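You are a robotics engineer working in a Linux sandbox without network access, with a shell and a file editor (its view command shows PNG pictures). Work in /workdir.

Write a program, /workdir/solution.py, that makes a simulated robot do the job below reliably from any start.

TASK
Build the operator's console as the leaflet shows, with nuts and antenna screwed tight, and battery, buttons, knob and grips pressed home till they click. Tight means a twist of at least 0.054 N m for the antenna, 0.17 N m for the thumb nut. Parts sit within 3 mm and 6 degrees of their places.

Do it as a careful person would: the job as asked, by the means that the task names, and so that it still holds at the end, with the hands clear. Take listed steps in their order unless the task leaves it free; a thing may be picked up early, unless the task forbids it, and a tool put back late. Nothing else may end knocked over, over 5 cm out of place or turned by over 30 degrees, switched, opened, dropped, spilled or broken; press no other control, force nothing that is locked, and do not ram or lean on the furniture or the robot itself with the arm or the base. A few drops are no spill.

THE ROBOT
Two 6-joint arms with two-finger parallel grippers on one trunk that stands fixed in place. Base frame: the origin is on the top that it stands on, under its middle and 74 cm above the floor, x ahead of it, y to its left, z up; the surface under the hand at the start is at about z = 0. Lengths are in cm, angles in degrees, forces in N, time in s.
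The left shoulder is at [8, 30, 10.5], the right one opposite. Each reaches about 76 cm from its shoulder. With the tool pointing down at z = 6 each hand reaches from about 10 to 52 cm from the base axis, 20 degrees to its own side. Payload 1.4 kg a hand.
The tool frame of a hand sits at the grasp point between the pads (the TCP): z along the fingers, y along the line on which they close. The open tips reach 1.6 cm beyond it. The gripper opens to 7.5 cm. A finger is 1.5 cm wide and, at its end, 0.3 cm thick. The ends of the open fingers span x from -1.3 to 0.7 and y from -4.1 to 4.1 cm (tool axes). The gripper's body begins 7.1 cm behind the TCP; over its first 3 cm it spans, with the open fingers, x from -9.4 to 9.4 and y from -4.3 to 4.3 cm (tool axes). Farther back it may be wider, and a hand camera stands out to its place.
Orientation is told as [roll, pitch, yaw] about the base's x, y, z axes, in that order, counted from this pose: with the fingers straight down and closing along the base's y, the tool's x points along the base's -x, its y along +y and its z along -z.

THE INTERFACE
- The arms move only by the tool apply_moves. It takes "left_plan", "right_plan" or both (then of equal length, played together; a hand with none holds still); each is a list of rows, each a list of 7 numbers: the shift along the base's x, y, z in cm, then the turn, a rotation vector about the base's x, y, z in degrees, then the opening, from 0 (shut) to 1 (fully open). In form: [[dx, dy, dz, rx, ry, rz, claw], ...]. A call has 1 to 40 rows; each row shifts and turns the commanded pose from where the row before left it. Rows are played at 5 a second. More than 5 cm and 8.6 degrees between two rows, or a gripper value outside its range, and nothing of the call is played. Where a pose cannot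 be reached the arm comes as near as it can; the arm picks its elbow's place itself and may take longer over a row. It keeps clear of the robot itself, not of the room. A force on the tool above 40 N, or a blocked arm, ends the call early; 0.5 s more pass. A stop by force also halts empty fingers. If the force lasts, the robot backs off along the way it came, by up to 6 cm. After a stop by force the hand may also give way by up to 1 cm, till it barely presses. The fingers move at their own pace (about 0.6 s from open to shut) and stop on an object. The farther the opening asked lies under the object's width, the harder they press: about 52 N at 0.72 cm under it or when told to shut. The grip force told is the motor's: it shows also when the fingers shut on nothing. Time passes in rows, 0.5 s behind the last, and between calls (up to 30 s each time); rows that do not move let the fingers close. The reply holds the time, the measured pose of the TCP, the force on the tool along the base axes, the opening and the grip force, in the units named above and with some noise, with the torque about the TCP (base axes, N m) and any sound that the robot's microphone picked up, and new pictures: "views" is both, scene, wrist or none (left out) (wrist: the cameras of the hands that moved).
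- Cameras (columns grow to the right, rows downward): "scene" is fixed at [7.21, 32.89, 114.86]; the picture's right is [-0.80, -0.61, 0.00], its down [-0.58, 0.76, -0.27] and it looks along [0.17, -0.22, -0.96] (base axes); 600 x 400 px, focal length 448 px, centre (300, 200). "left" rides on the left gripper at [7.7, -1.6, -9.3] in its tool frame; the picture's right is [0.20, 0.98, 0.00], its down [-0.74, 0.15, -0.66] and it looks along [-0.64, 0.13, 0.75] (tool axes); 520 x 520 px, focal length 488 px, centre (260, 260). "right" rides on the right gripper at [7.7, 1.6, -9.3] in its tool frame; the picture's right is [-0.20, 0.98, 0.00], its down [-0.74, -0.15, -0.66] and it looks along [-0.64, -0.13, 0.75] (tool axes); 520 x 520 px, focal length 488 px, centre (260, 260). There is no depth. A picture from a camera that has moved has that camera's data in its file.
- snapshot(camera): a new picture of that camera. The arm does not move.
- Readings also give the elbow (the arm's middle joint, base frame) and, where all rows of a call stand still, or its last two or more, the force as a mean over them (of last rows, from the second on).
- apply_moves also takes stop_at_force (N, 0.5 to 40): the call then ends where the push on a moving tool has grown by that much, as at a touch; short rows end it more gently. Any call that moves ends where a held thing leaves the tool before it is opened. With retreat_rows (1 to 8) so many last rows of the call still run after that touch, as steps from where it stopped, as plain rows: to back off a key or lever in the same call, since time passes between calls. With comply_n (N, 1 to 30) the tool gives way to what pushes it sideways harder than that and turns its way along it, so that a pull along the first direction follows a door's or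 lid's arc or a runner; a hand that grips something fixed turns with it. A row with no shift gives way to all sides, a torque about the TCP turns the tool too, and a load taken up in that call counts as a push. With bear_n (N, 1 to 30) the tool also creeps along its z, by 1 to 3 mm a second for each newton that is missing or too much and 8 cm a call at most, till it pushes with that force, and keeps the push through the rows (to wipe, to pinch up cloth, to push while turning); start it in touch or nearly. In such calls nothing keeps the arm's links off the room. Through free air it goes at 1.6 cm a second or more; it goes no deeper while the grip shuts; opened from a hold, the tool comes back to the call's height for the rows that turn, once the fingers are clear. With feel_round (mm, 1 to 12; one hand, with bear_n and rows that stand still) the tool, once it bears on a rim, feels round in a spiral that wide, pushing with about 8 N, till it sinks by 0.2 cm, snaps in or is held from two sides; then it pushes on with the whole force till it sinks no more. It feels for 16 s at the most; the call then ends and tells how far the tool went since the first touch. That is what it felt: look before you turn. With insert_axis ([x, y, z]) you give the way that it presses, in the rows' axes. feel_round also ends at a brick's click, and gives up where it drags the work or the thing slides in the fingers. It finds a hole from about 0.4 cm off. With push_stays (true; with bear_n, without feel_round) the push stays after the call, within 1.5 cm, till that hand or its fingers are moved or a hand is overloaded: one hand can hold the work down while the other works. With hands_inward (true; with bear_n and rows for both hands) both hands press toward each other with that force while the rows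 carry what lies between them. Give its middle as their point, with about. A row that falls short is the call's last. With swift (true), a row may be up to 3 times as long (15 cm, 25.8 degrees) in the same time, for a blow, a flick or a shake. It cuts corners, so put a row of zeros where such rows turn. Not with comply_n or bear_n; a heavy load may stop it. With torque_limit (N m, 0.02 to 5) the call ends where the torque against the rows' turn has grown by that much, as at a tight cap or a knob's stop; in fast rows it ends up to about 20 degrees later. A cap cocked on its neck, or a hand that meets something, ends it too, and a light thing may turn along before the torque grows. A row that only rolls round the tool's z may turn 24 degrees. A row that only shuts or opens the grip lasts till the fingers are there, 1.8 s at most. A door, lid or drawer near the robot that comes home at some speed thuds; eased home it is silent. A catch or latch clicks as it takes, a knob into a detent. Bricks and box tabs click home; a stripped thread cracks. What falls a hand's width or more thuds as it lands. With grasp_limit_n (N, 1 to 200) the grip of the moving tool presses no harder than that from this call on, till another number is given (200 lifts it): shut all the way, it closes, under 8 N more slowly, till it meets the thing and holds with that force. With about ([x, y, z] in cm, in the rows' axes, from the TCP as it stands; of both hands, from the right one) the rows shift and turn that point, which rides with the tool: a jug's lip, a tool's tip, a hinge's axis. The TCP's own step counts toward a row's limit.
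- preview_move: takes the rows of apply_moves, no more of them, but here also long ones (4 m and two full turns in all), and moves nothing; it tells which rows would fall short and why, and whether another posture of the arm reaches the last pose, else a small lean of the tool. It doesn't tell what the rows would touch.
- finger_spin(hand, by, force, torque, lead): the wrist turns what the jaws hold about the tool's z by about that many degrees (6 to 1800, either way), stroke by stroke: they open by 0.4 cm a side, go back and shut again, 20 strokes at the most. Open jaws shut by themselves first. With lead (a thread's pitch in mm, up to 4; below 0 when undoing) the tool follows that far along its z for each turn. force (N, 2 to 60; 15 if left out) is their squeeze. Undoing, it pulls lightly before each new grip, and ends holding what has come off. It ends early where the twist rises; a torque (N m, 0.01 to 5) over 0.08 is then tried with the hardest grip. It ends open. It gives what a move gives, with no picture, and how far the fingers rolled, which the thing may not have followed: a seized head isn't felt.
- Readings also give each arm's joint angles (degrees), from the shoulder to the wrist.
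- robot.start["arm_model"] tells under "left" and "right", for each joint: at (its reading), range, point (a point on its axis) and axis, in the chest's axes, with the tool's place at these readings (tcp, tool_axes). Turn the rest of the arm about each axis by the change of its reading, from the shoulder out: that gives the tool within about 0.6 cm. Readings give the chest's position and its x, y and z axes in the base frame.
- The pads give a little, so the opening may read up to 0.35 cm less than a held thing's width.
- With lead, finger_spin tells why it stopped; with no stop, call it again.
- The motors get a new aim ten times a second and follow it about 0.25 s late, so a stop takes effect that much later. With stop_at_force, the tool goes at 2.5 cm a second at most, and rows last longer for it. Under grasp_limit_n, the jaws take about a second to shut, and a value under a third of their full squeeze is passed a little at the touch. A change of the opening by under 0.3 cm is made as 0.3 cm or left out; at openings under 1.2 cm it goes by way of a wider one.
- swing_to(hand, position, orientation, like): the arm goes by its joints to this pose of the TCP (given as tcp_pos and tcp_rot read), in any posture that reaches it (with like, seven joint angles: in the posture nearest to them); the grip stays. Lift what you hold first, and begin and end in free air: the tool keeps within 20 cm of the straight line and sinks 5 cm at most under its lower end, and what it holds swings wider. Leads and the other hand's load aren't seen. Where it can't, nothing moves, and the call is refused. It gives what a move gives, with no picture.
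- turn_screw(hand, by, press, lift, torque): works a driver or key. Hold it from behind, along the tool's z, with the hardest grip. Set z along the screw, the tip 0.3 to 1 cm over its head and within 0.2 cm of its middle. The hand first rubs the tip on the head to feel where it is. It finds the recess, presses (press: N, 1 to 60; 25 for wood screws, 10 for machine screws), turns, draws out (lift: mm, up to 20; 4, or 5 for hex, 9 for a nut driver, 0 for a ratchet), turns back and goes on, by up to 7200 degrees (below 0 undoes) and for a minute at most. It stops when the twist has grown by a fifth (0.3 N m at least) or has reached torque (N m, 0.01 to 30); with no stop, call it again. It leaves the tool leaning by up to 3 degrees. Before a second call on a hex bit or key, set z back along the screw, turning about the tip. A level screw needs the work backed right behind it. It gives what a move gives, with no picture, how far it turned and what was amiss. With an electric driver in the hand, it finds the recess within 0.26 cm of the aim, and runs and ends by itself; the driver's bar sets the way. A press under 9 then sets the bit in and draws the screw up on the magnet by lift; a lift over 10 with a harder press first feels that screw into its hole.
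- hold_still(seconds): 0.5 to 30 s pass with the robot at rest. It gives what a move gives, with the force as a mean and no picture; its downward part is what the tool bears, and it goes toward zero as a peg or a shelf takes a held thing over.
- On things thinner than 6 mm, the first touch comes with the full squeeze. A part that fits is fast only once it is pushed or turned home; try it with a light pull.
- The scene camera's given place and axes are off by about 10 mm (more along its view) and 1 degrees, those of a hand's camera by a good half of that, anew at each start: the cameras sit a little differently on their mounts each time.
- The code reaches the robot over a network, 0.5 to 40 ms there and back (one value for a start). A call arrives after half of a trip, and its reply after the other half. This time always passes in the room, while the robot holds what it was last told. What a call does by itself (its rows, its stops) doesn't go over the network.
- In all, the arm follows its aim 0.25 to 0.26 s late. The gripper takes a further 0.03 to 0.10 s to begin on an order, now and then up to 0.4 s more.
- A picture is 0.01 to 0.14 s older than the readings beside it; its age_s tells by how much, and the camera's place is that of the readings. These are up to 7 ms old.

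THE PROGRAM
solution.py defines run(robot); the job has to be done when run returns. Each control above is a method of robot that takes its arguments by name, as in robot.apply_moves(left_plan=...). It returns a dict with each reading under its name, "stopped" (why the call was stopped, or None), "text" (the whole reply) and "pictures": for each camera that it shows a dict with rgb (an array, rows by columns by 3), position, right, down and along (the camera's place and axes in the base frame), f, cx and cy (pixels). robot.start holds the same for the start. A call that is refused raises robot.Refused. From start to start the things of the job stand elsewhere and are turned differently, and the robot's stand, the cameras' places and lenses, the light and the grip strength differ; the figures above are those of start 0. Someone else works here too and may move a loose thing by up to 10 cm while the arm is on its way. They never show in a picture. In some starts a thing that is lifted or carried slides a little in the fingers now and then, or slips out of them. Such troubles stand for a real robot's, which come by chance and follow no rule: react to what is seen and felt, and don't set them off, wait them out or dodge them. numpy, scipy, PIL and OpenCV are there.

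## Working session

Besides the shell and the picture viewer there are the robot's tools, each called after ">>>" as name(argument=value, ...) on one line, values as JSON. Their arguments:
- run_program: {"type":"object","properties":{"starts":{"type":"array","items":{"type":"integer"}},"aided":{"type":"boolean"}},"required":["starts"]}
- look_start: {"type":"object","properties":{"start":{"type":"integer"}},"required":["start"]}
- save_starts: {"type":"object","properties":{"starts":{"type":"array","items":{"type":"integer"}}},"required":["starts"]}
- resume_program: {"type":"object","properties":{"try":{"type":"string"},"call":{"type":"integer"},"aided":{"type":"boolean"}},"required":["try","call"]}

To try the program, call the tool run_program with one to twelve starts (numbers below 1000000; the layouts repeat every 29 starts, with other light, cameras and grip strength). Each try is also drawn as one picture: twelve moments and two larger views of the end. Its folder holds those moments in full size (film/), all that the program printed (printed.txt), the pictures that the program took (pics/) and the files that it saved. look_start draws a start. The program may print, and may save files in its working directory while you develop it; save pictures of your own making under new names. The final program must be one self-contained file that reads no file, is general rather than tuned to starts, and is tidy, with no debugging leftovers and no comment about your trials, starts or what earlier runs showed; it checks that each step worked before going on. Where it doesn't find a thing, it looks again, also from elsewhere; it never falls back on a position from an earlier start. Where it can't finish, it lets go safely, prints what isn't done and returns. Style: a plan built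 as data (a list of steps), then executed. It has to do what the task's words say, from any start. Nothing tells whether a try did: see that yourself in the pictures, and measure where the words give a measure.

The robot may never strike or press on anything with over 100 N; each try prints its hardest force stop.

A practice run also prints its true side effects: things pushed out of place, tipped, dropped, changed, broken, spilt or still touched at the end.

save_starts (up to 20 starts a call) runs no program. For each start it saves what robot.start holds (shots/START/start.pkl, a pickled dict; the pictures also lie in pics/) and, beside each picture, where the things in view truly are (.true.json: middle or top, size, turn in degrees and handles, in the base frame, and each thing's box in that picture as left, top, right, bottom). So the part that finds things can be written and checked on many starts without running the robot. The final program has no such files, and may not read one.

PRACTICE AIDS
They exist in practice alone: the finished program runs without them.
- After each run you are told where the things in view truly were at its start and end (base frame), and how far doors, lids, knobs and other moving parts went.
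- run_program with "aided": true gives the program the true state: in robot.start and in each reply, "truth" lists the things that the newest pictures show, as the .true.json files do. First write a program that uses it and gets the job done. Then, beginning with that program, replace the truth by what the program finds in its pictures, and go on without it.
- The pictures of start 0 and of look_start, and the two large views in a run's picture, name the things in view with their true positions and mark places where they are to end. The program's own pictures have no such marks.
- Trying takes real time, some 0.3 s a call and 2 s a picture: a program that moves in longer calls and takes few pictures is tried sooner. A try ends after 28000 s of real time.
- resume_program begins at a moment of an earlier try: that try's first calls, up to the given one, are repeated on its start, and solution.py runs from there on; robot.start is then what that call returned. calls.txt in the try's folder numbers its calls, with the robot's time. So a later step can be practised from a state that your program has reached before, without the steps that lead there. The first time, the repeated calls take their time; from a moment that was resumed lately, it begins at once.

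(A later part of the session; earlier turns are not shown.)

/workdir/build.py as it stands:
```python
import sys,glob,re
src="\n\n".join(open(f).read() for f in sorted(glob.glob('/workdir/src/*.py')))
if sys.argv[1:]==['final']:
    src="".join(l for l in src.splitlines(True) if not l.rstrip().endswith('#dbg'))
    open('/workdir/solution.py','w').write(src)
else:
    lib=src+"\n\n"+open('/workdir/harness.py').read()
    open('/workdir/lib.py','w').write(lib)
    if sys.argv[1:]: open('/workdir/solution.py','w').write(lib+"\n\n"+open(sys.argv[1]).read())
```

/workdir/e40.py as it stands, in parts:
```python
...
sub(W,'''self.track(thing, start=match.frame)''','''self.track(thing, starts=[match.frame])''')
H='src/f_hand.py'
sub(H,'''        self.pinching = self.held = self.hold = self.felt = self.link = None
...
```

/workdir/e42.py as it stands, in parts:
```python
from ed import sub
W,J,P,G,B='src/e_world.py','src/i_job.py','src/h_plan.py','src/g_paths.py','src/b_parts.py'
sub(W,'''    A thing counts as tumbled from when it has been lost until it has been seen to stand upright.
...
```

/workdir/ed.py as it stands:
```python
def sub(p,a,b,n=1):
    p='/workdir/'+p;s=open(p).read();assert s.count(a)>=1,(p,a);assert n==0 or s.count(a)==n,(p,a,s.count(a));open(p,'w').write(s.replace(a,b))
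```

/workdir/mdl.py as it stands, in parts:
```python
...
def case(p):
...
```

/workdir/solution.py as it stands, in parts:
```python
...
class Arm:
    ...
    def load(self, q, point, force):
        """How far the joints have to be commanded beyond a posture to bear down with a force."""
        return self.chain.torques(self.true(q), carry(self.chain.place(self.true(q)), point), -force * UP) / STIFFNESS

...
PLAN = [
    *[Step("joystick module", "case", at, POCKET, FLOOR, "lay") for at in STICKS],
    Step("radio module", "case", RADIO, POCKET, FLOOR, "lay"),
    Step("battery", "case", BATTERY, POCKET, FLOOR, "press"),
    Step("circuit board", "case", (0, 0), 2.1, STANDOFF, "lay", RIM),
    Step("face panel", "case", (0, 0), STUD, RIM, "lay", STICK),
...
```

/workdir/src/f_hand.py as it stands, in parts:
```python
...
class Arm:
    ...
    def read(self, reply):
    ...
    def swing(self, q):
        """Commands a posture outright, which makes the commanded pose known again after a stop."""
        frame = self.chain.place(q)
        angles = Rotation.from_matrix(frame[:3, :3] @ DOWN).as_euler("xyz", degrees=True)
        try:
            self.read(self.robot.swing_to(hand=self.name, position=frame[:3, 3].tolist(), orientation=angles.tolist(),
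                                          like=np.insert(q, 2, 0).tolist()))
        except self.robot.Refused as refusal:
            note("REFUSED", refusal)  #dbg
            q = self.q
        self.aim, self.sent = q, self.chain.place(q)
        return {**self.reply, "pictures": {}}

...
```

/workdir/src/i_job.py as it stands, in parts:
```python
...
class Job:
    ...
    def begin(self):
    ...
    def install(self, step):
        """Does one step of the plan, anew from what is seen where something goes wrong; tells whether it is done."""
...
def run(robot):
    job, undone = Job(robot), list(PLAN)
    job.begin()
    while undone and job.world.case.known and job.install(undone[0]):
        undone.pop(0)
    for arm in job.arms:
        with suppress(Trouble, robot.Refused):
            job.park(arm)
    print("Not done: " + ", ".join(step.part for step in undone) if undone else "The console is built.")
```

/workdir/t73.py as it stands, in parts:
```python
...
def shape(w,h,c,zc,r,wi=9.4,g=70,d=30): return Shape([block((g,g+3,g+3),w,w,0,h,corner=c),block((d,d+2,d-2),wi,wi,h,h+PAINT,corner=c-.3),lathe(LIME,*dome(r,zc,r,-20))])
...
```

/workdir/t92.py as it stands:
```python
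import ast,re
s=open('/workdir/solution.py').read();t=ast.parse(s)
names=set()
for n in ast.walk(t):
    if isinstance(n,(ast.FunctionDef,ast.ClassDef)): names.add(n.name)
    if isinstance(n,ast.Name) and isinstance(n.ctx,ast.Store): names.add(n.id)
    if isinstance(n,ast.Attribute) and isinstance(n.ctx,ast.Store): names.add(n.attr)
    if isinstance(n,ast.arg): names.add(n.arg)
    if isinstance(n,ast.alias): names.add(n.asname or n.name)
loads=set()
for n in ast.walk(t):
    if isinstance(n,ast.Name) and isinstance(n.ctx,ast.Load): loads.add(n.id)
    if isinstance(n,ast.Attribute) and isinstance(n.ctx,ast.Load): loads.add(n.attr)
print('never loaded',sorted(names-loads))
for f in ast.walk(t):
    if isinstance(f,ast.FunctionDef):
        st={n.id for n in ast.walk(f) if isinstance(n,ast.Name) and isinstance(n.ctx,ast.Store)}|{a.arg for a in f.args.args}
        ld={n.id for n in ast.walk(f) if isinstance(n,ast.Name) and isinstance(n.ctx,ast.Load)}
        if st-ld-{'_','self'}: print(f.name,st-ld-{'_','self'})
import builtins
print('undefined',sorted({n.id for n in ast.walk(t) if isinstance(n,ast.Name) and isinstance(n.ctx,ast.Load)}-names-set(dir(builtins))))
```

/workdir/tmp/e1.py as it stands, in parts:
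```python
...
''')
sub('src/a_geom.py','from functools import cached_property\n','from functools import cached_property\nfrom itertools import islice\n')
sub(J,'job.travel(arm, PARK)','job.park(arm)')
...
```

```bash
cd /workdir; grep -n "refusal" src/*.py; python - <<'E'
import re
p='src/f_hand.py';s=open(p).read()
s=s.replace("except self.robot.Refused as refusal:","except self.robot.Refused:")
s="".join(l for l in s.splitlines(True) if not("refusal" in l and l.rstrip().endswith("#dbg")))
open(p,'w').write(s)
E
cat replay.py | head -40; grep -n "class Recorder" -A32 harness.py; python build.py final; python t92.py; awk 'length>120{print FNR": "length}' solution.py; head -30 solution.py; sed -n 60,190p src/h_plan.py | grep -v "#dbg$"
```

```text
src/f_hand.py:245:        except self.robot.Refused as refusal:
src/f_hand.py:246:            note("REFUSED", refusal)  #dbg
# replay.py RUN [upto]: feeds a log's pictures through the world model (cwd scratch)
import sys,pickle,json,glob
exec(open('/workdir/lib.py').read())
def entries(run):
    f=open(f'/workdir/runs/{run}/log.pkl','rb')
    while True:
        try: name,k,r=pickle.load(f)
        except EOFError: return
        for p in r['pictures'].values(): p['rgb']=cv2.imdecode(p['png'],1)[:,:,::-1]
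        yield name,k,r
def truths(s):
    out=[]
    for f in glob.glob(f'/workdir/shots/{s%29}/pics/*.true.json'):
        d=json.load(open(f));d=d if isinstance(d,list) else d.get('things',d)
        out+=[(t['name'],np.array(t.get('centre') or t.get('middle')),t.get('yaw',0)) for t in d]
    return out
class R: pass
def replay(run):
    _os.makedirs(run,exist_ok=True);_os.chdir(run)
    global _LOG;_LOG=None
    it=entries(run);r=R();r.start=next(it)[2];job=Job(r);_STATE['calls']=0
    for a in job.arms: job.look(a,r.start)
    for n,(name,k,rep) in enumerate(it,1):
        _STATE['calls']=n
        for a in job.arms:
            if a.name+'_tcp_pos' in rep: a.read(rep)
        for a in job.arms:
            if a.name in rep['pictures']: job.look(a,rep)
    _os.chdir('..');return job
if __name__=='__main__' and sys.argv[0].endswith('replay.py'):
  for run in sys.argv[1:]:
    t0=_tm.process_time();job=replay(run);w=job.world;tr=truths(int(run.split('start')[1]));bad=[]
    for t in w.things:
        c=[norm(p[:2]-w.state[t.slots[:2]]) for n,p,y in tr if n==t.kind.name]
        if t.known and len(c) and min(c)>1.5 and (t.kind.count==1 or len({tuple(p.round()) for n,p,y in tr if n==t.kind.name})==2): bad.append((t.kind.name,round(min(c),1)))
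    print(run,'missing',[t.kind.name for t in w.things if not t.known],'off',bad,'cpu',round(_tm.process_time()-t0),[a.mounted for a in job.arms])
14:class Recorder:
15-    def __init__(s, robot, calls=0):
16-        s._r = robot; s.start = robot.start; s.Refused = robot.Refused; _STATE["calls"] = calls
17-        s._f = open("log.pkl", "wb"); _pk.dump(("start", {}, _pack(robot.start)), s._f)
18-    def __getattr__(s, name):
19-        if name.startswith("_"): raise AttributeError(name)
20-        def call(**k):
21-            if _STATE["clock"] > _STATE.get("limit", 1e9): raise RuntimeError("dev time limit")
22-            reply = getattr(s._r, name)(**k)
23-            _STATE["calls"] += 1; _STATE["clock"] = reply.get("clock", _STATE["clock"])
24-            _pk.dump((name, k, _pack(reply)), s._f); s._f.flush()
25-            extra = [l for l in reply["text"].split("\n") if l and not l.startswith(("clock", "left", "right", "chest", "taken", "stops so far"))]
26-            if extra and name not in ("snapshot", "preview_move"): note("TEXT", name, extra)
27-            return reply
28-        return call
29-def shown(look):
30-    P = look.picture; im = (255 * np.clip(P.smooth[:, :, ::-1] / 200, 0, 1) ** 0.7).astype(np.uint8)
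31-    im = cv2.resize(im, None, fx=2, fy=2, interpolation=cv2.INTER_CUBIC)
32-    things = [t for t in look.world.things if t.known and P.frames(*look.body(t))]
33-    hand = P.hand
34-    items = [(*look.body(t), look.around(*look.body(t), [o for o in things if o is not t]), (255, 0, 255) if t in look.seen else (0, 0, 255), hand) for t in things]
35-    items += [(*b, [], (0, 255, 0), [h for h in hand if h is not b]) for b in hand]
36-    for shape, frame, others, colour, P.hand in items:
37-        for px in Edges(P, shape, frame, others, most=500).pixels:
38-            x, y = np.round((px + .5) * 2 - .5).astype(int); im[y:y + 2, x:x + 2] = colour
39-    P.hand = hand
40-    _os.makedirs("looks", exist_ok=True); cv2.imwrite(f"looks/{_STATE['calls']:04d}.jpg", im, [1, 88])
41-    if _STATE.get("dump") is None: _STATE["dump"] = open("looks.pkl", "wb")
42-    w, a = look.world, look.arm
43-    _pk.dump(dict(call=_STATE["calls"], arm=a.name, camera=a.camera(), mount=a.mount(), opening=a.opening, gain=list(a.gains), held=a.held and (a.held.kind.name, a.hold, a.felt),
44-                  things=[(t.kind.name, w.frame(t), t in look.seen, t.step and t.step.place) for t in w.things if t.known]), _STATE["dump"]); _STATE["dump"].flush()
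45-    note("LOOK", look.arm.name, look.arm.tool()[:3, 3], "seen", [t.kind.name for t in look.seen])
46-
never loaded ['_', '__init__', '__len__', 'lay', 'press', 'screw']
undefined ['trouble']
from collections import namedtuple
from contextlib import suppress
from functools import cached_property
from itertools import islice, product

import cv2
import numpy as np
from scipy.spatial import ConvexHull
from scipy.spatial.transform import Rotation

cv2.setNumThreads(1)


# ----------------------------------------------------------------------------------------------
# Poses: 4 x 4 matrices, lengths in cm, angles in degrees
# ----------------------------------------------------------------------------------------------

DOWN = np.diag([-1.0, 1.0, -1.0])
UP = np.array([0.0, 0.0, 1.0])


def turn(vector):
    return Rotation.from_rotvec(np.radians(vector)).as_matrix()


def turn_of(matrix):
    return np.degrees(Rotation.from_matrix(matrix[:3, :3]).as_rotvec())


def pose(place=(0, 0, 0), axes=None, yaw=0.0):

def rate(room, tools, openings, rise, spare=0.12):
    """The costs of working at these poses of the tool, coming straight down from rise above them."""
    arm, flat = room.arm, tools.reshape(-1, 4, 4)
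    openings, costs = np.broadcast_to(openings, tools.shape[:-2]).ravel(), np.full(len(flat), np.inf)
    postures, margins = arm.posture(flat)
    least = 1.5 + 12 * spare
    usable = np.flatnonzero(margins > least)
    if len(usable):
        margins[usable] = np.minimum(margins[usable], arm.posture(pose(UP * rise) @ flat[usable], postures[usable])[1])
        usable = usable[margins[usable] > least]
    for opening in np.unique(openings[usable]):
        chosen = usable[openings[usable] == opening]
        balls = room.balls(postures[chosen], hand_cloud(opening))
        shifts = [np.pad(room.retreat(flat[chosen], height), ((0, 0), (0, 1)))[:, None] for height in (0, 1.5, 4)]
        gaps = np.min([room.gaps(balls + shift, table=False).min(1) for shift in shifts], axis=0)
        sight = np.degrees(np.arccos(-(flat[chosen] @ arm.mount())[:, 2, 2]))
        cost = 25 / margins[chosen] + 8 * (1 - gaps).clip(0) ** 2 + (sight - 45).clip(0) / 5
        costs[chosen] = np.where(np.minimum(gaps, (balls[..., 2] - balls[..., 3]).min(1)) > spare, cost, np.inf)
    return costs.reshape(tools.shape[:-2])


def free_places(room, kind, arms, near):
    """Free places on the table for a thing, those first that suit these arms."""
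    frames = np.array([pose([x, y, 0], yaw=yaw) for x in range(13, 50, 2) for y in range(-48, 49, 2)
                       for yaw in range(0, kind.period or 1, 30)])
    spots = frames[:, :2, 3]
    strain = sum(((np.linalg.norm(spots - arm.chain.pivots[0, :2], axis=1) - 33) / 6) ** 2 for arm in arms)
    strain += np.linalg.norm(spots - near, axis=1) / 20
    length, width = kind.shape.corners[:, :2, None].max(0)
    cloud = np.array([(*x, *y, 0.3) for x in between(-length, length, 2) for y in between(-width, width, 2)])
    chosen = []
    for frame in frames[strain.argsort()]:
        if all(norm(frame[:2, 3] - other[:2, 3]) > 3.5 or abs(yaw_of(inv(frame) @ other)) > 20 for other in chosen):
            gap = room.gaps(np.c_[carry(frame, cloud), np.zeros(len(cloud))], table=False).min()
            if gap > (1.6 if kind.shape.size > 10 else 2.2):
                chosen.append(frame)
                yield frame


class Planner:
    """The cheapest way for a loose thing to a seat: its cost, the grip and, if it needs one, a relay on the table."""

    def __init__(self, rooms, thing, seat, step, gape):
        self.rooms, self.thing, self.gape, self.asked = rooms, thing, gape, set()
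        self.frame, self.relay = rooms[0].arm.world.frame(thing), None
        if thing.tumbled:
            self.plan_righting(thing.kind, thing.rest)
        else:
            self.plan_fitting(thing.kind, seat, step)

    def plan_fitting(self, kind, seat, step):
        rooms, rise = self.rooms, max(step.entry + 1, step.gate) - step.seat
        self.tools, self.widths = grips_of(kind)
        drops = np.array([rate(room, seat @ self.tools, self.widths + LET_GO, rise) for room in rooms])
        self.drops = drops.min(1) + LEAN_COST[step.action] * np.abs(LEANS)
        if kind.tight:
            self.drops += drops.min(1) + 90 / np.isfinite(drops).sum(1).clip(1) - 6
        self.picks = self.takes(self.tools)
        self.cost, self.grip = self.pair(self.picks, self.drops, self.tools, True)
        if self.cost > self.drops.min() + RELAY_COST + 3:
            self.seek_relay(*self.awkward_picks())

    def plan_righting(self, kind, rest):
        """A fallen thing is turned up about the line of the jaws, as far as the hand can lean; its weight helps on.

        Where it will fall back, it is laid across the arm's reach: there the hand can lean farthest to take it again.
        """
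        tools, self.widths = fallen_grips_of(kind, rest)
        tilts = np.degrees(np.arccos(np.clip(tools[..., 2, :3] @ SWINGS[:, 2].T, -1, 1)))
        drops = tilt_cost(tilts[..., LOW_SWINGS].min(-1)) + np.where(LEANS > 25, np.inf, 0)
        first, self.grip = self.pair(self.takes(tools), drops, tools, True)
        arm, tool, width, _ = self.grip
        room, self.cost = self.rooms[arm is self.rooms[1].arm], np.inf
        rests = np.array([kind.shape.resting(axes @ tool[:3, :3].T) for axes in SWINGS])
        turned = np.array([[pose(yaw=yaw)] for yaw in range(0, 360, 30)]) @ rests
        left = np.array([tilt_of(one) for one in rests])
        falls = left > np.degrees(np.arctan2(min(kind.widths) / 2, kind.shape.middle[2]))
        places = (place for place in free_places(room, kind, [arm], self.frame[:2, 3]) if not yaw_of(place))
        for count, place in zip(range(60 if np.isfinite(first) else 0), places):
            outward = unit(turned[..., :2, 2]) @ unit(place[:2, 3] - arm.chain.pivots[0, :2])
            costs = rate(room, place @ turned @ tool, width + LET_GO, 2.5, 0.25)
            costs += first + tilt_cost(left.clip(90 * falls)) + 15 * falls * np.abs(outward + 0.25)
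            if costs.min() < self.cost:
                self.cost, self.relay = costs.min(), place @ turned[np.unravel_index(costs.argmin(), costs.shape)]
            if count > 12 and np.isfinite(self.cost):
                return

    def on_table(self, frame, tools):
        return np.array([rate(room, frame @ tools, self.widths + self.gape, 1.5) for room in self.rooms])

    def takes(self, tools):
        """The costs of taking the thing where it is; grips like those that have failed cost more."""
        costs = self.on_table(self.frame, tools)
        for side, axes in self.thing.failures:
            costs[side] += 5 * (((self.frame @ tools)[..., :3, :3] * axes).sum((-1, -2)) > 2.85)
        return costs

    def awkward_picks(self):
        """Where the hand has no room to take a thing squarely, it tilts across its jaws."""
        anywhere = np.zeros(self.drops.shape)
        choices = [(self.pair(self.picks, anywhere, self.tools, True)[0], self.picks, self.tools)]
        for tilt in (9, -9, 16, -16) if choices[0][0] > 7 else ():
            tools = pose(UP * 0.025 * abs(tilt)) @ self.tools @ pose(PAD, turn([tilt, 0, 0])) @ pose(-PAD)
            picks = self.takes(tools) + 3 + 0.25 * abs(tilt)
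            choices.append((self.pair(picks, anywhere, tools, True)[0], picks, tools))
        return min(choices, key=lambda choice: choice[0])[1:]

    def pair(self, picks, drops, tools, ask=False):
        """The best grip for both ends of a carry. The robot may be asked whether its body leaves room for it."""
        while True:
            totals = picks + drops[:, None] + 0.03 * np.abs(LEANS)
            best = np.unravel_index(totals.argmin(), totals.shape)
            room, tool, width = self.rooms[best[0]], tools[best[1:]], self.widths[best[1:]]
            if not ask or np.isinf(totals[best]) or (room, tool.tobytes()) in self.asked:
                return totals[best], Grip(room.arm, tool, width, width + self.gape)
            self.asked.add((room, tool.tobytes()))
            picks[best] += room.risk(self.frame @ tool, width + self.gape)

    def seek_relay(self, picks, tools):
        least = picks.min() + self.drops.min() + RELAY_COST
        arms = [self.rooms[costs.reshape(2, -1).min(1).argmin()].arm for costs in (picks, self.drops)]
        places = free_places(self.rooms[0], self.thing.kind, arms, self.frame[:2, 3])
        for count, frame in zip(range(60 if np.isfinite(least) else 0), places):
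            there = self.on_table(frame, self.tools)
            first, grip = self.pair(picks, there.min(1), tools, True)
            cost = first + self.pair(there, self.drops, self.tools)[0] + RELAY_COST - 4
            if cost < self.cost:
                self.cost, self.grip, self.relay = cost, grip, frame
            if self.cost < least + 0.3 * count:
                return
```

```bash
cd /workdir; python - <<'E'
from ed import sub
s=open('src/a_geom.py').read()
open('src/a_geom.py','w').write('''"""Builds the operator's console.

Models of the parts are fitted to the hand cameras' pictures, which tells where things are and how far the arms are
off their readings. The steps of PLAN are then done in turn; each is checked, and taken up anew if it has gone wrong.
"""

'''+s)
sub('src/i_job.py','''    job.begin()
    while undone and job.world.case.known and job.install(undone[0]):
        undone.pop(0)
''','''    with suppress(Trouble, robot.Refused):
        job.begin()
        while undone and job.world.case.known and job.install(undone[0]):
            undone.pop(0)
''')
E
python build.py final; python -m py_compile solution.py; cat > t93.py <<'E'
# the final file against a logged run
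import sys,pickle,cv2,numpy as np,time
ns={};exec(open('/workdir/solution.py').read(),ns)
def entries(run):
    f=open(f'/workdir/runs/{run}/log.pkl','rb')
    while True:
        try: name,k,r=pickle.load(f)
        except EOFError: return
        for p in r.get('pictures',{}).values(): p['rgb']=cv2.imdecode(p['png'],1)[:,:,::-1]
        yield name,k,r
class Robot:
    class Refused(Exception): pass
    def __init__(s,run): s.it=entries(run);s.start=next(s.it)[2];s.n=0;s.worst=0
    def __getattr__(s,name):
        def call(**k):
            n,kk,r=next(s.it);s.n+=1
            if n!=name or set(k)!=set(kk): print('DIVERGED',s.n,n,name);sys.exit()
            for a in k:
                if 'plan' in a:
                    if np.shape(k[a])!=np.shape(kk[a]): print('DIVERGED rows',s.n);sys.exit()
                    s.worst=max(s.worst,np.abs(np.subtract(k[a],kk[a])).max())
            return r
        return call
r=Robot(sys.argv[1]);ns['run'](r);print(sys.argv[1],'calls',r.n,'worst',r.worst,'left',sum(1 for _ in r.it),round(time.process_time()))
E
cd scratch; (OMP_NUM_THREADS=1 timeout 200 python ../t93.py 046_start313 & OMP_NUM_THREADS=1 timeout 200 python ../t93.py 046_start304; wait)
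```

```text
The console is built.
046_start313 calls 954 worst 0 left 0 96
The console is built.
046_start304 calls 1102 worst 0 left 0 132
```

```bash
cd /workdir; cp -r src backup/src_14; cp solution.py backup/solution_final_14.py; grep -c "" solution.py; grep -n "open(\|pickle\|note(\|#dbg\|truth" solution.py; tail -12 solution.py
```

```text
2183


def run(robot):
    job, undone = Job(robot), list(PLAN)
    with suppress(Trouble, robot.Refused):
        job.begin()
        while undone and job.world.case.known and job.install(undone[0]):
            undone.pop(0)
    for arm in job.arms:
        with suppress(Trouble, robot.Refused):
            job.park(arm)
    print("Not done: " + ", ".join(step.part for step in undone) if undone else "The console is built.")
```

>>> run_program(starts=[409,410,411,412,413,414,417,418,419,421,426,428])

```text
start 409: the program ran to its end; ended at 1810 s after 1164 calls; force stops 0; side effects: none; picture: runs/047_start409/film.png
truly, at the start (base frame, cm): circuit board middle [47.7, -34.7, 2.1], turned -102.0 degrees; face panel middle [57.4, 24.9, 1.0], turned 19.0 degrees; radio module middle [45.8, -9.6, 2.3], turned 56.0 degrees; joystick module middle [30.3, 18.0, 3.6], turned 24.0 degrees; dust boot middle [49.9, -2.4, 1.0], turned 6.0 degrees; joystick module middle [12.4, -49.5, 3.6], turned 110.0 degrees; dust boot middle [16.7, -17.3, 1.0], turned -115.0 degrees; battery middle [10.5, 2.3, 1.2], turned -177.0 degrees; antenna middle [42.1, -49.1, 3.1], turned -115.0 degrees; ball grip middle [22.7, 21.8, 1.4], turned -12.0 degrees; thumb nut middle [17.5, -6.1, 0.8], turned -4.0 degrees; ball grip middle [44.9, -58.5, 1.4], turned 9.0 degrees; thumb nut middle [53.0, -22.7, 0.8], turned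 166.0 degrees; green button middle [14.7, -30.9, 0.7], turned -49.0 degrees; yellow button middle [44.9, 1.9, 0.7], turned 97.0 degrees; white button middle [36.6, 10.8, 0.7], turned 41.0 degrees
truly, at the end (base frame, cm): face panel middle [31.6, -12.1, 5.0], turned -89.0 degrees; dust boot middle [27.7, -20.1, 5.4], turned -1.0 degrees; dust boot middle [27.5, -4.0, 5.4], turned 65.0 degrees; antenna middle [36.1, -19.8, 7.6], turned -62.0 degrees; ball grip middle [27.6, -4.1, 8.4], turned 7.0 degrees; thumb nut middle [32.1, -1.2, 5.1], turned 142.0 degrees; ball grip middle [27.7, -20.0, 8.4], turned 170.0 degrees; thumb nut middle [32.3, -22.8, 5.1], turned -12.0 degrees; green button middle [27.2, -8.0, 5.3], turned -55.0 degrees; yellow button middle [27.3, -10.7, 5.3], turned -101.0 degrees; blue button middle [27.3, -13.4, 5.3], turned 54.0 degrees; white button middle [27.3, -16.1, 5.3], turned -165.0 degrees; dial knob middle [36.1, -9.2, 5.4], turned 126.0 degrees; stop button middle [36.0, -14.6, 5.8], turned 178.0 degrees; console case middle [31.6, -12.0, 2.7], turned -89.0 degrees
The console is built.

start 410: the program ran to its end; ended at 1663 s after 1003 calls; force stops 0; side effects: none; picture: runs/047_start410/film.png
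truly, at the start (base frame, cm): circuit board middle [48.1, -26.0, 2.1], turned -68.0 degrees; face panel middle [46.7, 25.9, 1.0], turned -95.0 degrees; radio module middle [52.6, 6.9, 2.3], turned -101.0 degrees; dust boot middle [17.4, 20.3, 1.0], turned -105.0 degrees; joystick module middle [47.1, -1.9, 3.6], turned 27.0 degrees; dust boot middle [22.8, -51.4, 1.0], turned -90.0 degrees; battery middle [42.5, -11.6, 1.2], turned -100.0 degrees; antenna middle [39.5, -38.3, 3.1], turned -103.0 degrees; ball grip middle [10.7, 16.7, 1.4], turned -177.0 degrees; thumb nut middle [29.9, 25.8, 0.8], turned 19.0 degrees; ball grip middle [10.8, -16.7, 1.4], turned 10.0 degrees; thumb nut middle [18.6, 0.2, 0.8], turned -55.0 degrees; green button middle [34.1, -21.8, 0.7], turned 77.0 degrees; yellow button middle [20.7, 25.7, 0.7], turned 92.0 degrees; blue button middle [27.1, -54.7, 0.7], turned 163.0 degrees; white button middle [29.5, 38.4, 0.7], turned -122.0 degrees
truly, at the end (base frame, cm): face panel middle [31.7, -2.0, 5.0], turned -90.0 degrees; joystick module middle [27.6, -10.0, 4.3], turned -90.0 degrees; dust boot middle [27.6, 6.0, 5.4], turned 63.0 degrees; dust boot middle [27.6, -9.9, 5.4], turned -11.0 degrees; antenna middle [36.0, -9.8, 7.6], turned 143.0 degrees; ball grip middle [27.6, 6.1, 8.4], turned 149.0 degrees; thumb nut middle [32.2, 8.8, 5.1], turned 2.0 degrees; ball grip middle [27.6, -10.0, 8.4], turned 34.0 degrees; thumb nut middle [32.2, -12.8, 5.1], turned -95.0 degrees; green button middle [27.3, 2.1, 5.3], turned 105.0 degrees; yellow button middle [27.3, -0.6, 5.3], turned 44.0 degrees; blue button middle [27.3, -3.3, 5.3], turned -124.0 degrees; white button middle [27.3, -6.0, 5.3], turned 157.0 degrees; dial knob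 middle [36.1, 0.9, 5.4], turned -82.0 degrees; stop button middle [36.0, -4.5, 5.8], turned 170.0 degrees; tennis ball middle [50.3, -44.4, 3.7], turned 61.0 degrees
The console is built.

start 411: the program ran to its end; ended at 1762 s after 1028 calls; force stops 0; side effects: none; picture: runs/047_start411/film.png
truly, at the start (base frame, cm): circuit board middle [38.7, -10.1, 2.1], turned 1.0 degrees; face panel middle [43.7, 46.6, 1.0], turned -88.0 degrees; radio module middle [25.2, -1.4, 2.3], turned -1.0 degrees; joystick module middle [18.0, 33.7, 3.6], turned 86.0 degrees; joystick module middle [47.8, -0.1, 3.6], turned 161.0 degrees; dust boot middle [19.4, -24.6, 1.0], turned 129.0 degrees; battery middle [48.5, 17.3, 1.2], turned -3.0 degrees; antenna middle [53.3, -10.4, 3.1], turned -106.0 degrees; ball grip middle [44.8, 30.0, 1.4], turned 172.0 degrees; thumb nut middle [17.0, 40.0, 0.8], turned -82.0 degrees; ball grip middle [32.6, 1.9, 1.4], turned -7.0 degrees; thumb nut middle [13.1, -15.8, 0.8], turned 115.0 degrees; green button middle [31.0, -26.9, 0.7], turned 8.0 degrees; yellow button middle [32.1, 42.9, 0.7], turned -86.0 degrees; blue button middle [48.0, 8.0, 0.7], turned 180.0 degrees; white button middle [31.6, 54.9, 0.7], turned -91.0 degrees
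truly, at the end (base frame, cm): face panel middle [31.4, 18.0, 5.0], turned -89.0 degrees; radio module middle [35.9, 10.2, 3.0], turned -90.0 degrees; dust boot middle [27.3, 26.0, 5.4], turned -141.0 degrees; dust boot middle [27.5, 9.9, 5.4], turned 13.0 degrees; antenna middle [35.9, 10.2, 7.6], turned -53.0 degrees; ball grip middle [27.3, 26.0, 8.4], turned -96.0 degrees; thumb nut middle [31.9, 28.8, 5.1], turned -77.0 degrees; ball grip middle [27.5, 9.9, 8.4], turned 14.0 degrees; thumb nut middle [32.2, 7.2, 5.1], turned 137.0 degrees; green button middle [27.1, 22.0, 5.3], turned 139.0 degrees; yellow button middle [27.1, 19.3, 5.3], turned -101.0 degrees; blue button middle [27.1, 16.6, 5.3], turned -163.0 degrees; white button middle [27.2, 13.9, 5.3], turned -132.0 degrees; dial knob middle [35.9, 20.8, 5.4], turned -17.0 degrees; stop button middle [35.9, 15.4, 5.8], turned 34.0 degrees; console case middle [31.4, 18.0, 2.7], turned -89.0 degrees
The console is built.

start 412: the program ran to its end; ended at 1754 s after 1098 calls; force stops 0; side effects: none; picture: runs/047_start412/film.png
truly, at the start (base frame, cm): circuit board middle [47.1, -13.8, 2.1], turned -104.0 degrees; face panel middle [56.7, 44.3, 1.0], turned -163.0 degrees; radio module middle [51.9, 3.7, 2.3], turned -137.0 degrees; joystick module middle [47.9, 17.3, 3.6], turned -58.0 degrees; dust boot middle [31.5, 36.9, 1.0], turned -4.0 degrees; dust boot middle [19.1, -30.6, 1.0], turned 77.0 degrees; battery middle [16.4, 14.2, 1.2], turned 45.0 degrees; antenna middle [48.8, -31.5, 3.1], turned -105.0 degrees; ball grip middle [23.5, 44.8, 1.4], turned -39.0 degrees; thumb nut middle [16.2, 32.2, 0.8], turned -100.0 degrees; ball grip middle [31.7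, -28.3, 1.4], turned -15.0 degrees; thumb nut middle [22.3, -13.8, 0.8], turned -132.0 degrees; green button middle [51.8, -4.0, 0.7], turned -64.0 degrees; yellow button middle [50.7, 30.7, 0.7], turned -119.0 degrees; blue button middle [14.8, -7.7, 0.7], turned -152.0 degrees; white button middle [35.0, 30.4, 0.7], turned -11.0 degrees
truly, at the end (base frame, cm): face panel middle [31.5, 8.0, 5.0], turned -90.0 degrees; radio module middle [35.9, 0.2, 3.0], turned -91.0 degrees; dust boot middle [27.5, 16.0, 5.4], turned -72.0 degrees; dust boot middle [27.4, -0.1, 5.4], turned -57.0 degrees; antenna middle [35.9, 0.2, 7.6], turned -76.0 degrees; ball grip middle [27.6, 16.0, 8.4], turned -159.0 degrees; thumb nut middle [32.1, -2.8, 5.1], turned 112.0 degrees; ball grip middle [27.5, 0.0, 8.4], turned 130.0 degrees; thumb nut middle [32.2, 18.8, 5.1], turned 65.0 degrees; green button middle [27.2, 12.0, 5.3], turned 102.0 degrees; yellow button middle [27.2, 9.3, 5.3], turned -133.0 degrees; blue button middle [27.2, 6.6, 5.3], turned -143.0 degrees; white button middle [27.2, 3.9, 5.3], turned -16.0 degrees; dial knob middle [36.0, 10.8, 5.4], turned 145.0 degrees; stop button middle [35.9, 5.4, 5.8], turned 44.0 degrees; console case middle [31.5, 8.0, 2.7], turned -90.0 degrees
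The console is built.

start 413: the program ran to its end; ended at 1814 s after 1121 calls; force stops 0; side effects: none; picture: runs/047_start413/film.png
truly, at the start (base frame, cm): circuit board middle [31.1, -39.8, 2.1], turned 4.0 degrees; face panel middle [45.2, 17.2, 1.0], turned -86.0 degrees; radio module middle [42.3, -29.5, 2.3], turned -42.0 degrees; joystick module middle [19.5, 14.4, 3.6], turned 158.0 degrees; dust boot middle [18.6, -4.0, 1.0], turned -45.0 degrees; joystick module middle [44.5, -38.0, 3.6], turned 18.0 degrees; dust boot middle [46.6, -12.6, 1.0], turned 141.0 degrees; battery middle [48.8, -0.8, 1.2], turned 128.0 degrees; antenna middle [40.2, -53.0, 3.1], turned -80.0 degrees; ball grip middle [9.4, 15.1, 1.4], turned 142.0 degrees; thumb nut middle [23.8, 5.0, 0.8], turned -33.0 degrees; ball grip middle [20.8, -53.3, 1.4], turned 179.0 degrees; thumb nut middle [51.5, -20.1, 0.8], turned 5.0 degrees; green button middle [12.6, -39.1, 0.7], turned -142.0 degrees; yellow button middle [31.7, 27.3, 0.7], turned 150.0 degrees; blue button middle [39.4, -60.5, 0.7], turned 145.0 degrees
truly, at the end (base frame, cm): face panel middle [31.6, -12.0, 5.0], turned -90.0 degrees; radio module middle [36.0, -19.7, 3.0], turned 89.0 degrees; dust boot middle [27.5, -3.9, 5.4], turned 113.0 degrees; joystick module middle [27.5, -3.9, 4.3], turned 90.0 degrees; dust boot middle [27.6, -19.8, 5.4], turned 143.0 degrees; antenna middle [36.0, -19.7, 7.6], turned -19.0 degrees; ball grip middle [27.6, -19.9, 8.4], turned 67.0 degrees; thumb nut middle [32.2, -1.1, 5.1], turned -56.0 degrees; ball grip middle [27.5, -3.9, 8.4], turned 42.0 degrees; thumb nut middle [32.2, -22.7, 5.1], turned -170.0 degrees; green button middle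 [27.3, -7.9, 5.3], turned 149.0 degrees; yellow button middle [27.3, -10.6, 5.3], turned 71.0 degrees; blue button middle [27.3, -13.3, 5.3], turned 29.0 degrees; white button middle [27.3, -16.0, 5.3], turned 10.0 degrees; dial knob middle [36.1, -9.1, 5.4], turned -118.0 degrees; stop button middle [36.0, -14.5, 5.8], turned -103.0 degrees
The console is built.

start 414: the program ran to its end; ended at 1741 s after 1072 calls; force stops 0; side effects: none; picture: runs/047_start414/film.png
truly, at the start (base frame, cm): circuit board middle [44.9, -24.9, 2.1], turned -61.0 degrees; face panel middle [46.9, 25.0, 1.0], turned -87.0 degrees; radio module middle [46.6, -12.1, 2.3], turned 51.0 degrees; joystick module middle [29.7, 13.9, 3.6], turned -95.0 degrees; dust boot middle [15.5, 7.5, 1.0], turned 176.0 degrees; joystick module middle [11.1, -6.9, 3.6], turned -74.0 degrees; dust boot middle [28.0, -28.5, 1.0], turned 164.0 degrees; battery middle [18.5, -4.4, 1.2], turned -159.0 degrees; antenna middle [39.0, -37.6, 3.1], turned -53.0 degrees; ball grip middle [7.0, 15.3, 1.4], turned 25.0 degrees; thumb nut middle [17.5, 13.8, 0.8], turned 43.0 degrees; thumb nut middle [14.2, -17.8, 0.8], turned -111.0 degrees; green button middle [22.0, -29.8, 0.7], turned 157.0 degrees; blue button middle [43.7, -3.8, 0.7], turned -51.0 degrees; white button middle [27.1, 22.9, 0.7], turned -171.0 degrees; dial knob middle [27.5, 29.5, 0.9], turned 117.0 degrees
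truly, at the end (base frame, cm): face panel middle [31.7, -1.9, 5.0], turned -90.0 degrees; dust boot middle [27.7, 6.1, 5.4], turned 21.0 degrees; dust boot middle [27.7, -9.8, 5.4], turned -167.0 degrees; antenna middle [36.0, -9.7, 7.6], turned -167.0 degrees; ball grip middle [27.7, -9.9, 8.4], turned -110.0 degrees; thumb nut middle [32.3, 8.9, 5.1], turned 130.0 degrees; ball grip middle [27.7, 6.1, 8.4], turned -135.0 degrees; thumb nut middle [32.2, -12.7, 5.1], turned -4.0 degrees; green button middle [27.3, 2.1, 5.3], turned -95.0 degrees; yellow button middle [27.3, -0.6, 5.3], turned -147.0 degrees; blue button middle [27.3, -3.3, 5.3], turned 104.0 degrees; white button middle [27.3, -6.0, 5.3], turned 54.0 degrees; dial knob middle [36.1, 0.8, 5.4], turned -38.0 degrees; stop button middle [36.0, -4.6, 5.8], turned -7.0 degrees; console case middle [31.7, -1.9, 2.7], turned -90.0 degrees
The console is built.

start 417: the program ran to its end; ended at 1864 s after 1191 calls; force stops 0; side effects: none; picture: runs/047_start417/film.png
truly, at the start (base frame, cm): circuit board middle [40.0, -19.2, 2.1], turned 83.0 degrees; face panel middle [47.9, 41.2, 1.0], turned -132.0 degrees; radio module middle [47.3, -5.9, 2.3], turned 153.0 degrees; joystick module middle [15.7, 35.4, 3.6], turned -174.0 degrees; dust boot middle [46.9, 21.2, 1.0], turned 143.0 degrees; dust boot middle [12.3, -23.5, 1.0], turned -81.0 degrees; battery middle [40.9, 8.6, 1.2], turned 178.0 degrees; antenna middle [28.1, -36.2, 3.1], turned -107.0 degrees; ball grip middle [24.8, 28.3, 1.4], turned -102.0 degrees; thumb nut middle [2.9, 17.3, 0.8], turned 128.0 degrees; ball grip middle [33.1, -41.8, 1.4], turned 8.0 degrees; thumb nut middle [28.1, -23.2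, 0.8], turned 10.0 degrees; green button middle [29.5, -17.1, 0.7], turned -161.0 degrees; yellow button middle [30.5, 19.5, 0.7], turned 86.0 degrees; blue button middle [14.9, -32.7, 0.7], turned 23.0 degrees; white button middle [15.6, 42.7, 0.7], turned -172.0 degrees
truly, at the end (base frame, cm): face panel middle [26.6, 2.9, 5.0], turned -90.0 degrees; dust boot middle [22.5, 11.0, 5.4], turned 112.0 degrees; dust boot middle [22.5, -5.0, 5.4], turned -165.0 degrees; antenna middle [30.9, -4.8, 7.6], turned 88.0 degrees; ball grip middle [22.5, 11.0, 8.4], turned -137.0 degrees; thumb nut middle [27.2, 13.8, 5.1], turned -27.0 degrees; ball grip middle [22.5, -5.0, 8.4], turned -164.0 degrees; thumb nut middle [27.1, -7.8, 5.1], turned 64.0 degrees; green button middle [22.3, 7.1, 5.3], turned -141.0 degrees; yellow button middle [22.3, 4.4, 5.3], turned -94.0 degrees; blue button middle [22.2, 1.7, 5.3], turned -83.0 degrees; white button middle [22.2, -1.0, 5.3], turned -9.0 degrees; dial knob middle [31.1, 5.7, 5.4], turned -103.0 degrees; stop button middle [30.9, 0.3, 5.8], turned -63.0 degrees; console case middle [26.6, 3.0, 2.7], turned -90.0 degrees; tennis ball middle [56.4, -27.6, 3.7], turned 69.0 degrees
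The console is built.

start 418: the program ran to its end; ended at 1658 s after 1017 calls; force stops 0; side effects: none; picture: runs/047_start418/film.png
truly, at the start (base frame, cm): circuit board middle [45.3, -14.7, 2.1], turned -102.0 degrees; face panel middle [45.6, 40.7, 1.0], turned -84.0 degrees; radio module middle [50.1, 5.3, 2.3], turned 169.0 degrees; joystick module middle [16.2, 31.7, 3.6], turned 119.0 degrees; joystick module middle [29.5, -35.2, 3.6], turned 137.0 degrees; dust boot middle [44.3, 11.4, 1.0], turned -103.0 degrees; battery middle [15.5, 9.3, 1.2], turned -83.0 degrees; antenna middle [38.9, -31.2, 3.1], turned -69.0 degrees; ball grip middle [14.2, 25.8, 1.4], turned -79.0 degrees; thumb nut middle [30.9, 56.8, 0.8], turned 16.0 degrees; ball grip middle [33.6, -17.7, 1.4], turned -153.0 degrees; thumb nut middle [19.4, -7.0, 0.8], turned 114.0 degrees; green button middle [45.1, 6.6, 0.7], turned 166.0 degrees; yellow button middle [20.0, 17.6, 0.7], turned -89.0 degrees; blue button middle [31.9, -11.7, 0.7], turned -94.0 degrees; white button middle [25.0, 24.7, 0.7], turned -173.0 degrees
truly, at the end (base frame, cm): face panel middle [31.6, 7.9, 5.0], turned -90.0 degrees; radio module middle [35.9, 0.1, 3.0], turned 88.0 degrees; dust boot middle [27.7, 16.1, 5.4], turned 126.0 degrees; dust boot middle [27.5, 0.0, 5.4], turned -118.0 degrees; antenna middle [35.9, 0.1, 7.6], turned -1.0 degrees; ball grip middle [27.5, 0.1, 8.4], turned 112.0 degrees; thumb nut middle [32.3, 18.8, 5.1], turned 99.0 degrees; ball grip middle [27.7, 16.1, 8.4], turned 4.0 degrees; thumb nut middle [32.1, -2.8, 5.1], turned 95.0 degrees; green button middle [27.3, 12.1, 5.3], turned 158.0 degrees; yellow button middle [27.3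, 9.4, 5.3], turned -122.0 degrees; blue button middle [27.2, 6.7, 5.3], turned 104.0 degrees; white button middle [27.2, 4.0, 5.3], turned 74.0 degrees; dial knob middle [36.1, 10.8, 5.4], turned 53.0 degrees; stop button middle [35.9, 5.4, 5.8], turned -22.0 degrees; tennis ball middle [50.4, -28.3, 3.7], turned 87.0 degrees
The console is built.

start 419: the program ran to its end; ended at 1849 s after 1229 calls; force stops 0; side effects: none; picture: runs/047_start419/film.png
truly, at the start (base frame, cm): circuit board middle [47.3, -19.7, 2.1], turned -92.0 degrees; face panel middle [42.5, 32.1, 1.0], turned -88.0 degrees; radio module middle [42.9, -7.5, 2.3], turned 81.0 degrees; joystick module middle [11.5, -8.8, 3.6], turned -31.0 degrees; dust boot middle [18.2, 5.1, 1.0], turned 59.0 degrees; joystick module middle [52.9, 6.7, 3.6], turned 120.0 degrees; dust boot middle [30.1, -25.3, 1.0], turned -132.0 degrees; battery middle [44.3, 9.4, 1.2], turned 0.0 degrees; antenna middle [28.6, -32.3, 3.1], turned -78.0 degrees; ball grip middle [10.4, 8.5, 1.4], turned 77.0 degrees; thumb nut middle [15.2, 13.1, 0.8], turned 62.0 degrees; thumb nut middle [22.9, -19.6, 0.8], turned 75.0 degrees; green button middle [38.5, -13.9, 0.7], turned 83.0 degrees; yellow button middle [21.9, 39.2, 0.7], turned 110.0 degrees; blue button middle [20.8, -11.2, 0.7], turned 61.0 degrees; white button middle [48.6, 15.3, 0.7], turned 174.0 degrees
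truly, at the end (base frame, cm): face panel middle [31.9, 2.9, 5.0], turned -88.0 degrees; dust boot middle [27.5, 10.8, 5.4], turned 56.0 degrees; joystick module middle [28.1, -5.3, 4.3], turned -178.0 degrees; dust boot middle [28.0, -5.3, 5.4], turned 43.0 degrees; antenna middle [36.5, -4.7, 7.6], turned 109.0 degrees; ball grip middle [27.6, 10.8, 8.4], turned 63.0 degrees; thumb nut middle [32.1, 13.7, 5.1], turned 162.0 degrees; ball grip middle [28.1, -5.3, 8.4], turned -110.0 degrees; thumb nut middle [32.8, -7.9, 5.1], turned 158.0 degrees; green button middle [27.4, 6.8, 5.3], turned 57.0 degrees; yellow button middle [27.5, 4.1, 5.3], turned -42.0 degrees; blue button middle [27.6, 1.4, 5.3], turned -108.0 degrees; white button middle [27.7, -1.3, 5.3], turned -35.0 degrees; dial knob middle [36.3, 5.8, 5.4], turned 109.0 degrees; stop button middle [36.4, 0.4, 5.8], turned -38.0 degrees; tennis ball middle [52.2, -32.7, 3.7], turned 99.0 degrees
The console is built.

start 421: the program ran to its end; ended at 1764 s after 1158 calls; force stops 0; side effects: none; picture: runs/047_start421/film.png
truly, at the start (base frame, cm): circuit board middle [47.8, -8.4, 2.1], turned -85.0 degrees; face panel middle [45.0, 52.1, 1.0], turned 56.0 degrees; radio module middle [38.5, -18.3, 2.3], turned -37.0 degrees; joystick module middle [13.7, 23.2, 3.6], turned 111.0 degrees; dust boot middle [26.5, 45.3, 1.0], turned -72.0 degrees; joystick module middle [25.3, -6.8, 3.6], turned -14.0 degrees; dust boot middle [18.5, -22.0, 1.0], turned 73.0 degrees; battery middle [50.8, 27.0, 1.2], turned 147.0 degrees; antenna middle [43.1, -28.4, 3.1], turned -74.0 degrees; thumb nut middle [51.1, 17.6, 0.8], turned 33.0 degrees; ball grip middle [49.1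, 5.6, 1.4], turned -171.0 degrees; thumb nut middle [52.2, 10.4, 0.8], turned -26.0 degrees; yellow button middle [44.7, 16.6, 0.7], turned -35.0 degrees; blue button middle [44.3, -32.3, 0.7], turned 163.0 degrees; white button middle [32.3, 30.6, 0.7], turned -58.0 degrees; dial knob middle [16.3, 31.8, 0.9], turned 1.0 degrees
truly, at the end (base frame, cm): face panel middle [31.7, 12.9, 5.0], turned -90.0 degrees; dust boot middle [27.8, 20.9, 5.4], turned 28.0 degrees; dust boot middle [27.6, 5.1, 5.4], turned -117.0 degrees; antenna middle [36.0, 5.1, 7.6], turned -141.0 degrees; ball grip middle [27.7, 21.0, 8.4], turned -41.0 degrees; thumb nut middle [32.3, 23.8, 5.1], turned 9.0 degrees; ball grip middle [27.6, 5.1, 8.4], turned -54.0 degrees; thumb nut middle [32.2, 2.2, 5.1], turned -61.0 degrees; green button middle [27.4, 17.1, 5.3], turned -14.0 degrees; yellow button middle [27.3, 14.4, 5.3], turned 123.0 degrees; blue button middle [27.3, 11.7, 5.3], turned 22.0 degrees; white button middle [27.3, 9.0, 5.3], turned 118.0 degrees; dial knob middle [36.1, 15.7, 5.4], turned 11.0 degrees; stop button middle [36.0, 10.3, 5.8], turned 130.0 degrees; console case middle [31.6, 13.0, 2.7], turned -90.0 degrees; long post middle [33.7, -74.5, 4.5], turned -90.0 degrees
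The console is built.

start 426: the program ran to its end; ended at 1923 s after 1255 calls; force stops 0; side effects: none; picture: runs/047_start426/film.png
truly, at the start (base frame, cm): circuit board middle [45.4, -5.2, 2.1], turned -82.0 degrees; face panel middle [46.2, 48.6, 1.0], turned -95.0 degrees; radio module middle [49.3, 16.3, 2.3], turned 57.0 degrees; joystick module middle [14.0, 17.5, 3.6], turned -125.0 degrees; dust boot middle [18.9, 46.4, 1.0], turned -1.0 degrees; joystick module middle [29.8, -7.0, 3.6], turned 27.0 degrees; dust boot middle [19.7, -11.2, 1.0], turned 35.0 degrees; battery middle [32.6, 1.4, 1.2], turned 152.0 degrees; antenna middle [30.7, -20.8, 3.1], turned -58.0 degrees; ball grip middle [38.3, -31.9, 1.4], turned 47.0 degrees; thumb nut middle [43.3, 26.9, 0.8], turned 138.0 degrees; green button middle [12.7, 11.7, 0.7], turned 162.0 degrees; yellow button middle [31.9, 60.6, 0.7], turned 14.0 degrees; blue button middle [41.1, -20.0, 0.7], turned 144.0 degrees; white button middle [28.1, 52.2, 0.7], turned 102.0 degrees; dial knob middle [13.7, 25.4, 0.9], turned -88.0 degrees
truly, at the end (base frame, cm): face panel middle [31.6, 17.9, 5.0], turned -90.0 degrees; radio module middle [36.0, 10.1, 3.0], turned 89.0 degrees; dust boot middle [27.5, 26.0, 5.4], turned -57.0 degrees; dust boot middle [27.5, 10.0, 5.4], turned -99.0 degrees; antenna middle [36.0, 10.1, 7.6], turned 23.0 degrees; ball grip middle [27.6, 26.0, 8.4], turned 23.0 degrees; thumb nut middle [32.2, 28.8, 5.1], turned -15.0 degrees; ball grip middle [27.5, 10.0, 8.4], turned 155.0 degrees; thumb nut middle [32.2, 7.2, 5.1], turned -88.0 degrees; green button middle [27.3, 22.0, 5.3], turned 179.0 degrees; yellow button middle [27.3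, 19.3, 5.3], turned -33.0 degrees; blue button middle [27.3, 16.6, 5.3], turned -99.0 degrees; white button middle [27.3, 13.9, 5.3], turned 21.0 degrees; dial knob middle [36.1, 20.8, 5.4], turned 68.0 degrees; stop button middle [36.0, 15.4, 5.8], turned -46.0 degrees; console case middle [31.6, 18.0, 2.7], turned -90.0 degrees
The console is built.

start 428: the program ran to its end; ended at 1775 s after 1203 calls; force stops 0; side effects: none; picture: runs/047_start428/film.png
truly, at the start (base frame, cm): circuit board middle [48.1, -24.3, 2.1], turned -91.0 degrees; face panel middle [48.1, 28.4, 1.0], turned 177.0 degrees; radio module middle [18.3, -15.1, 2.3], turned -45.0 degrees; joystick module middle [29.0, 22.5, 3.6], turned -143.0 degrees; dust boot middle [17.0, 11.8, 1.0], turned -35.0 degrees; dust boot middle [33.0, -54.1, 1.0], turned -42.0 degrees; battery middle [50.6, -6.9, 1.2], turned -156.0 degrees; antenna middle [31.7, -41.8, 3.1], turned -68.0 degrees; ball grip middle [14.1, 35.0, 1.4], turned -129.0 degrees; thumb nut middle [43.4, -14.7, 0.8], turned 108.0 degrees; ball grip middle [16.4, -26.7, 1.4], turned 143.0 degrees; thumb nut middle [6.7, -5.2, 0.8], turned -4.0 degrees; green button middle [41.6, -49.0, 0.7], turned -159.0 degrees; yellow button middle [13.8, 20.2, 0.7], turned 100.0 degrees; blue button middle [32.5, -21.6, 0.7], turned 27.0 degrees; white button middle [28.8, 39.8, 0.7], turned -171.0 degrees
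truly, at the end (base frame, cm): face panel middle [31.6, -2.0, 5.0], turned -90.0 degrees; dust boot middle [27.6, 6.0, 5.4], turned -36.0 degrees; dust boot middle [27.6, -10.0, 5.4], turned 59.0 degrees; antenna middle [36.0, -9.8, 7.6], turned -174.0 degrees; ball grip middle [27.6, -10.0, 8.4], turned 15.0 degrees; thumb nut middle [32.2, 8.8, 5.1], turned 166.0 degrees; ball grip middle [27.6, 6.0, 8.4], turned 5.0 degrees; thumb nut middle [32.2, -12.8, 5.1], turned 126.0 degrees; green button middle [27.3, 2.1, 5.3], turned -89.0 degrees; yellow button middle [27.3, -0.6, 5.3], turned -31.0 degrees; blue button middle [27.3, -3.3, 5.3], turned -175.0 degrees; white button middle [27.3, -6.0, 5.3], turned 136.0 degrees; dial knob middle [36.1, 0.9, 5.4], turned -67.0 degrees; stop button middle [36.0, -4.5, 5.8], turned -117.0 degrees; tennis ball middle [56.6, -37.5, 3.7], turned 94.0 degrees; console case middle [31.6, -2.0, 2.7], turned -90.0 degrees
The console is built.
```

```bash
cd /workdir; cmp solution.py backup/solution_final_14.py && echo same; ls runs/047_start409; head -3 runs/047_start409/calls.txt | cut -c1-220; for d in runs/047_*; do echo $d left $(grep -c "left the tool" $d/calls.txt) snap $(grep -ci "snap\b\|click" $d/calls.txt) thud $(grep -ci thud $d/calls.txt) crack $(grep -ci crack $d/calls.txt) stop $(grep -ci "stopped" $d/calls.txt); done; grep -h "left the tool" runs/046_start304/calls.txt | cut -c1-200
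```

```text
same
calls.txt
film
film.png
pics
printed.txt
solution.py
1 2.4 s swing_to
2 5.5 s swing_to
3 8.5 s apply_moves
runs/047_start409 left 0 snap 0 thud 0 crack 0 stop 0
runs/047_start410 left 0 snap 0 thud 0 crack 0 stop 0
runs/047_start411 left 0 snap 0 thud 0 crack 0 stop 0
runs/047_start412 left 0 snap 0 thud 0 crack 0 stop 0
runs/047_start413 left 0 snap 0 thud 0 crack 0 stop 0
runs/047_start414 left 0 snap 0 thud 0 crack 0 stop 0
runs/047_start417 left 0 snap 0 thud 0 crack 0 stop 0
runs/047_start418 left 0 snap 0 thud 0 crack 0 stop 0
runs/047_start419 left 0 snap 0 thud 0 crack 0 stop 0
runs/047_start421 left 0 snap 0 thud 0 crack 0 stop 0
runs/047_start426 left 0 snap 0 thud 0 crack 0 stop 0
runs/047_start428 left 0 snap 0 thud 0 crack 0 stop 0
```

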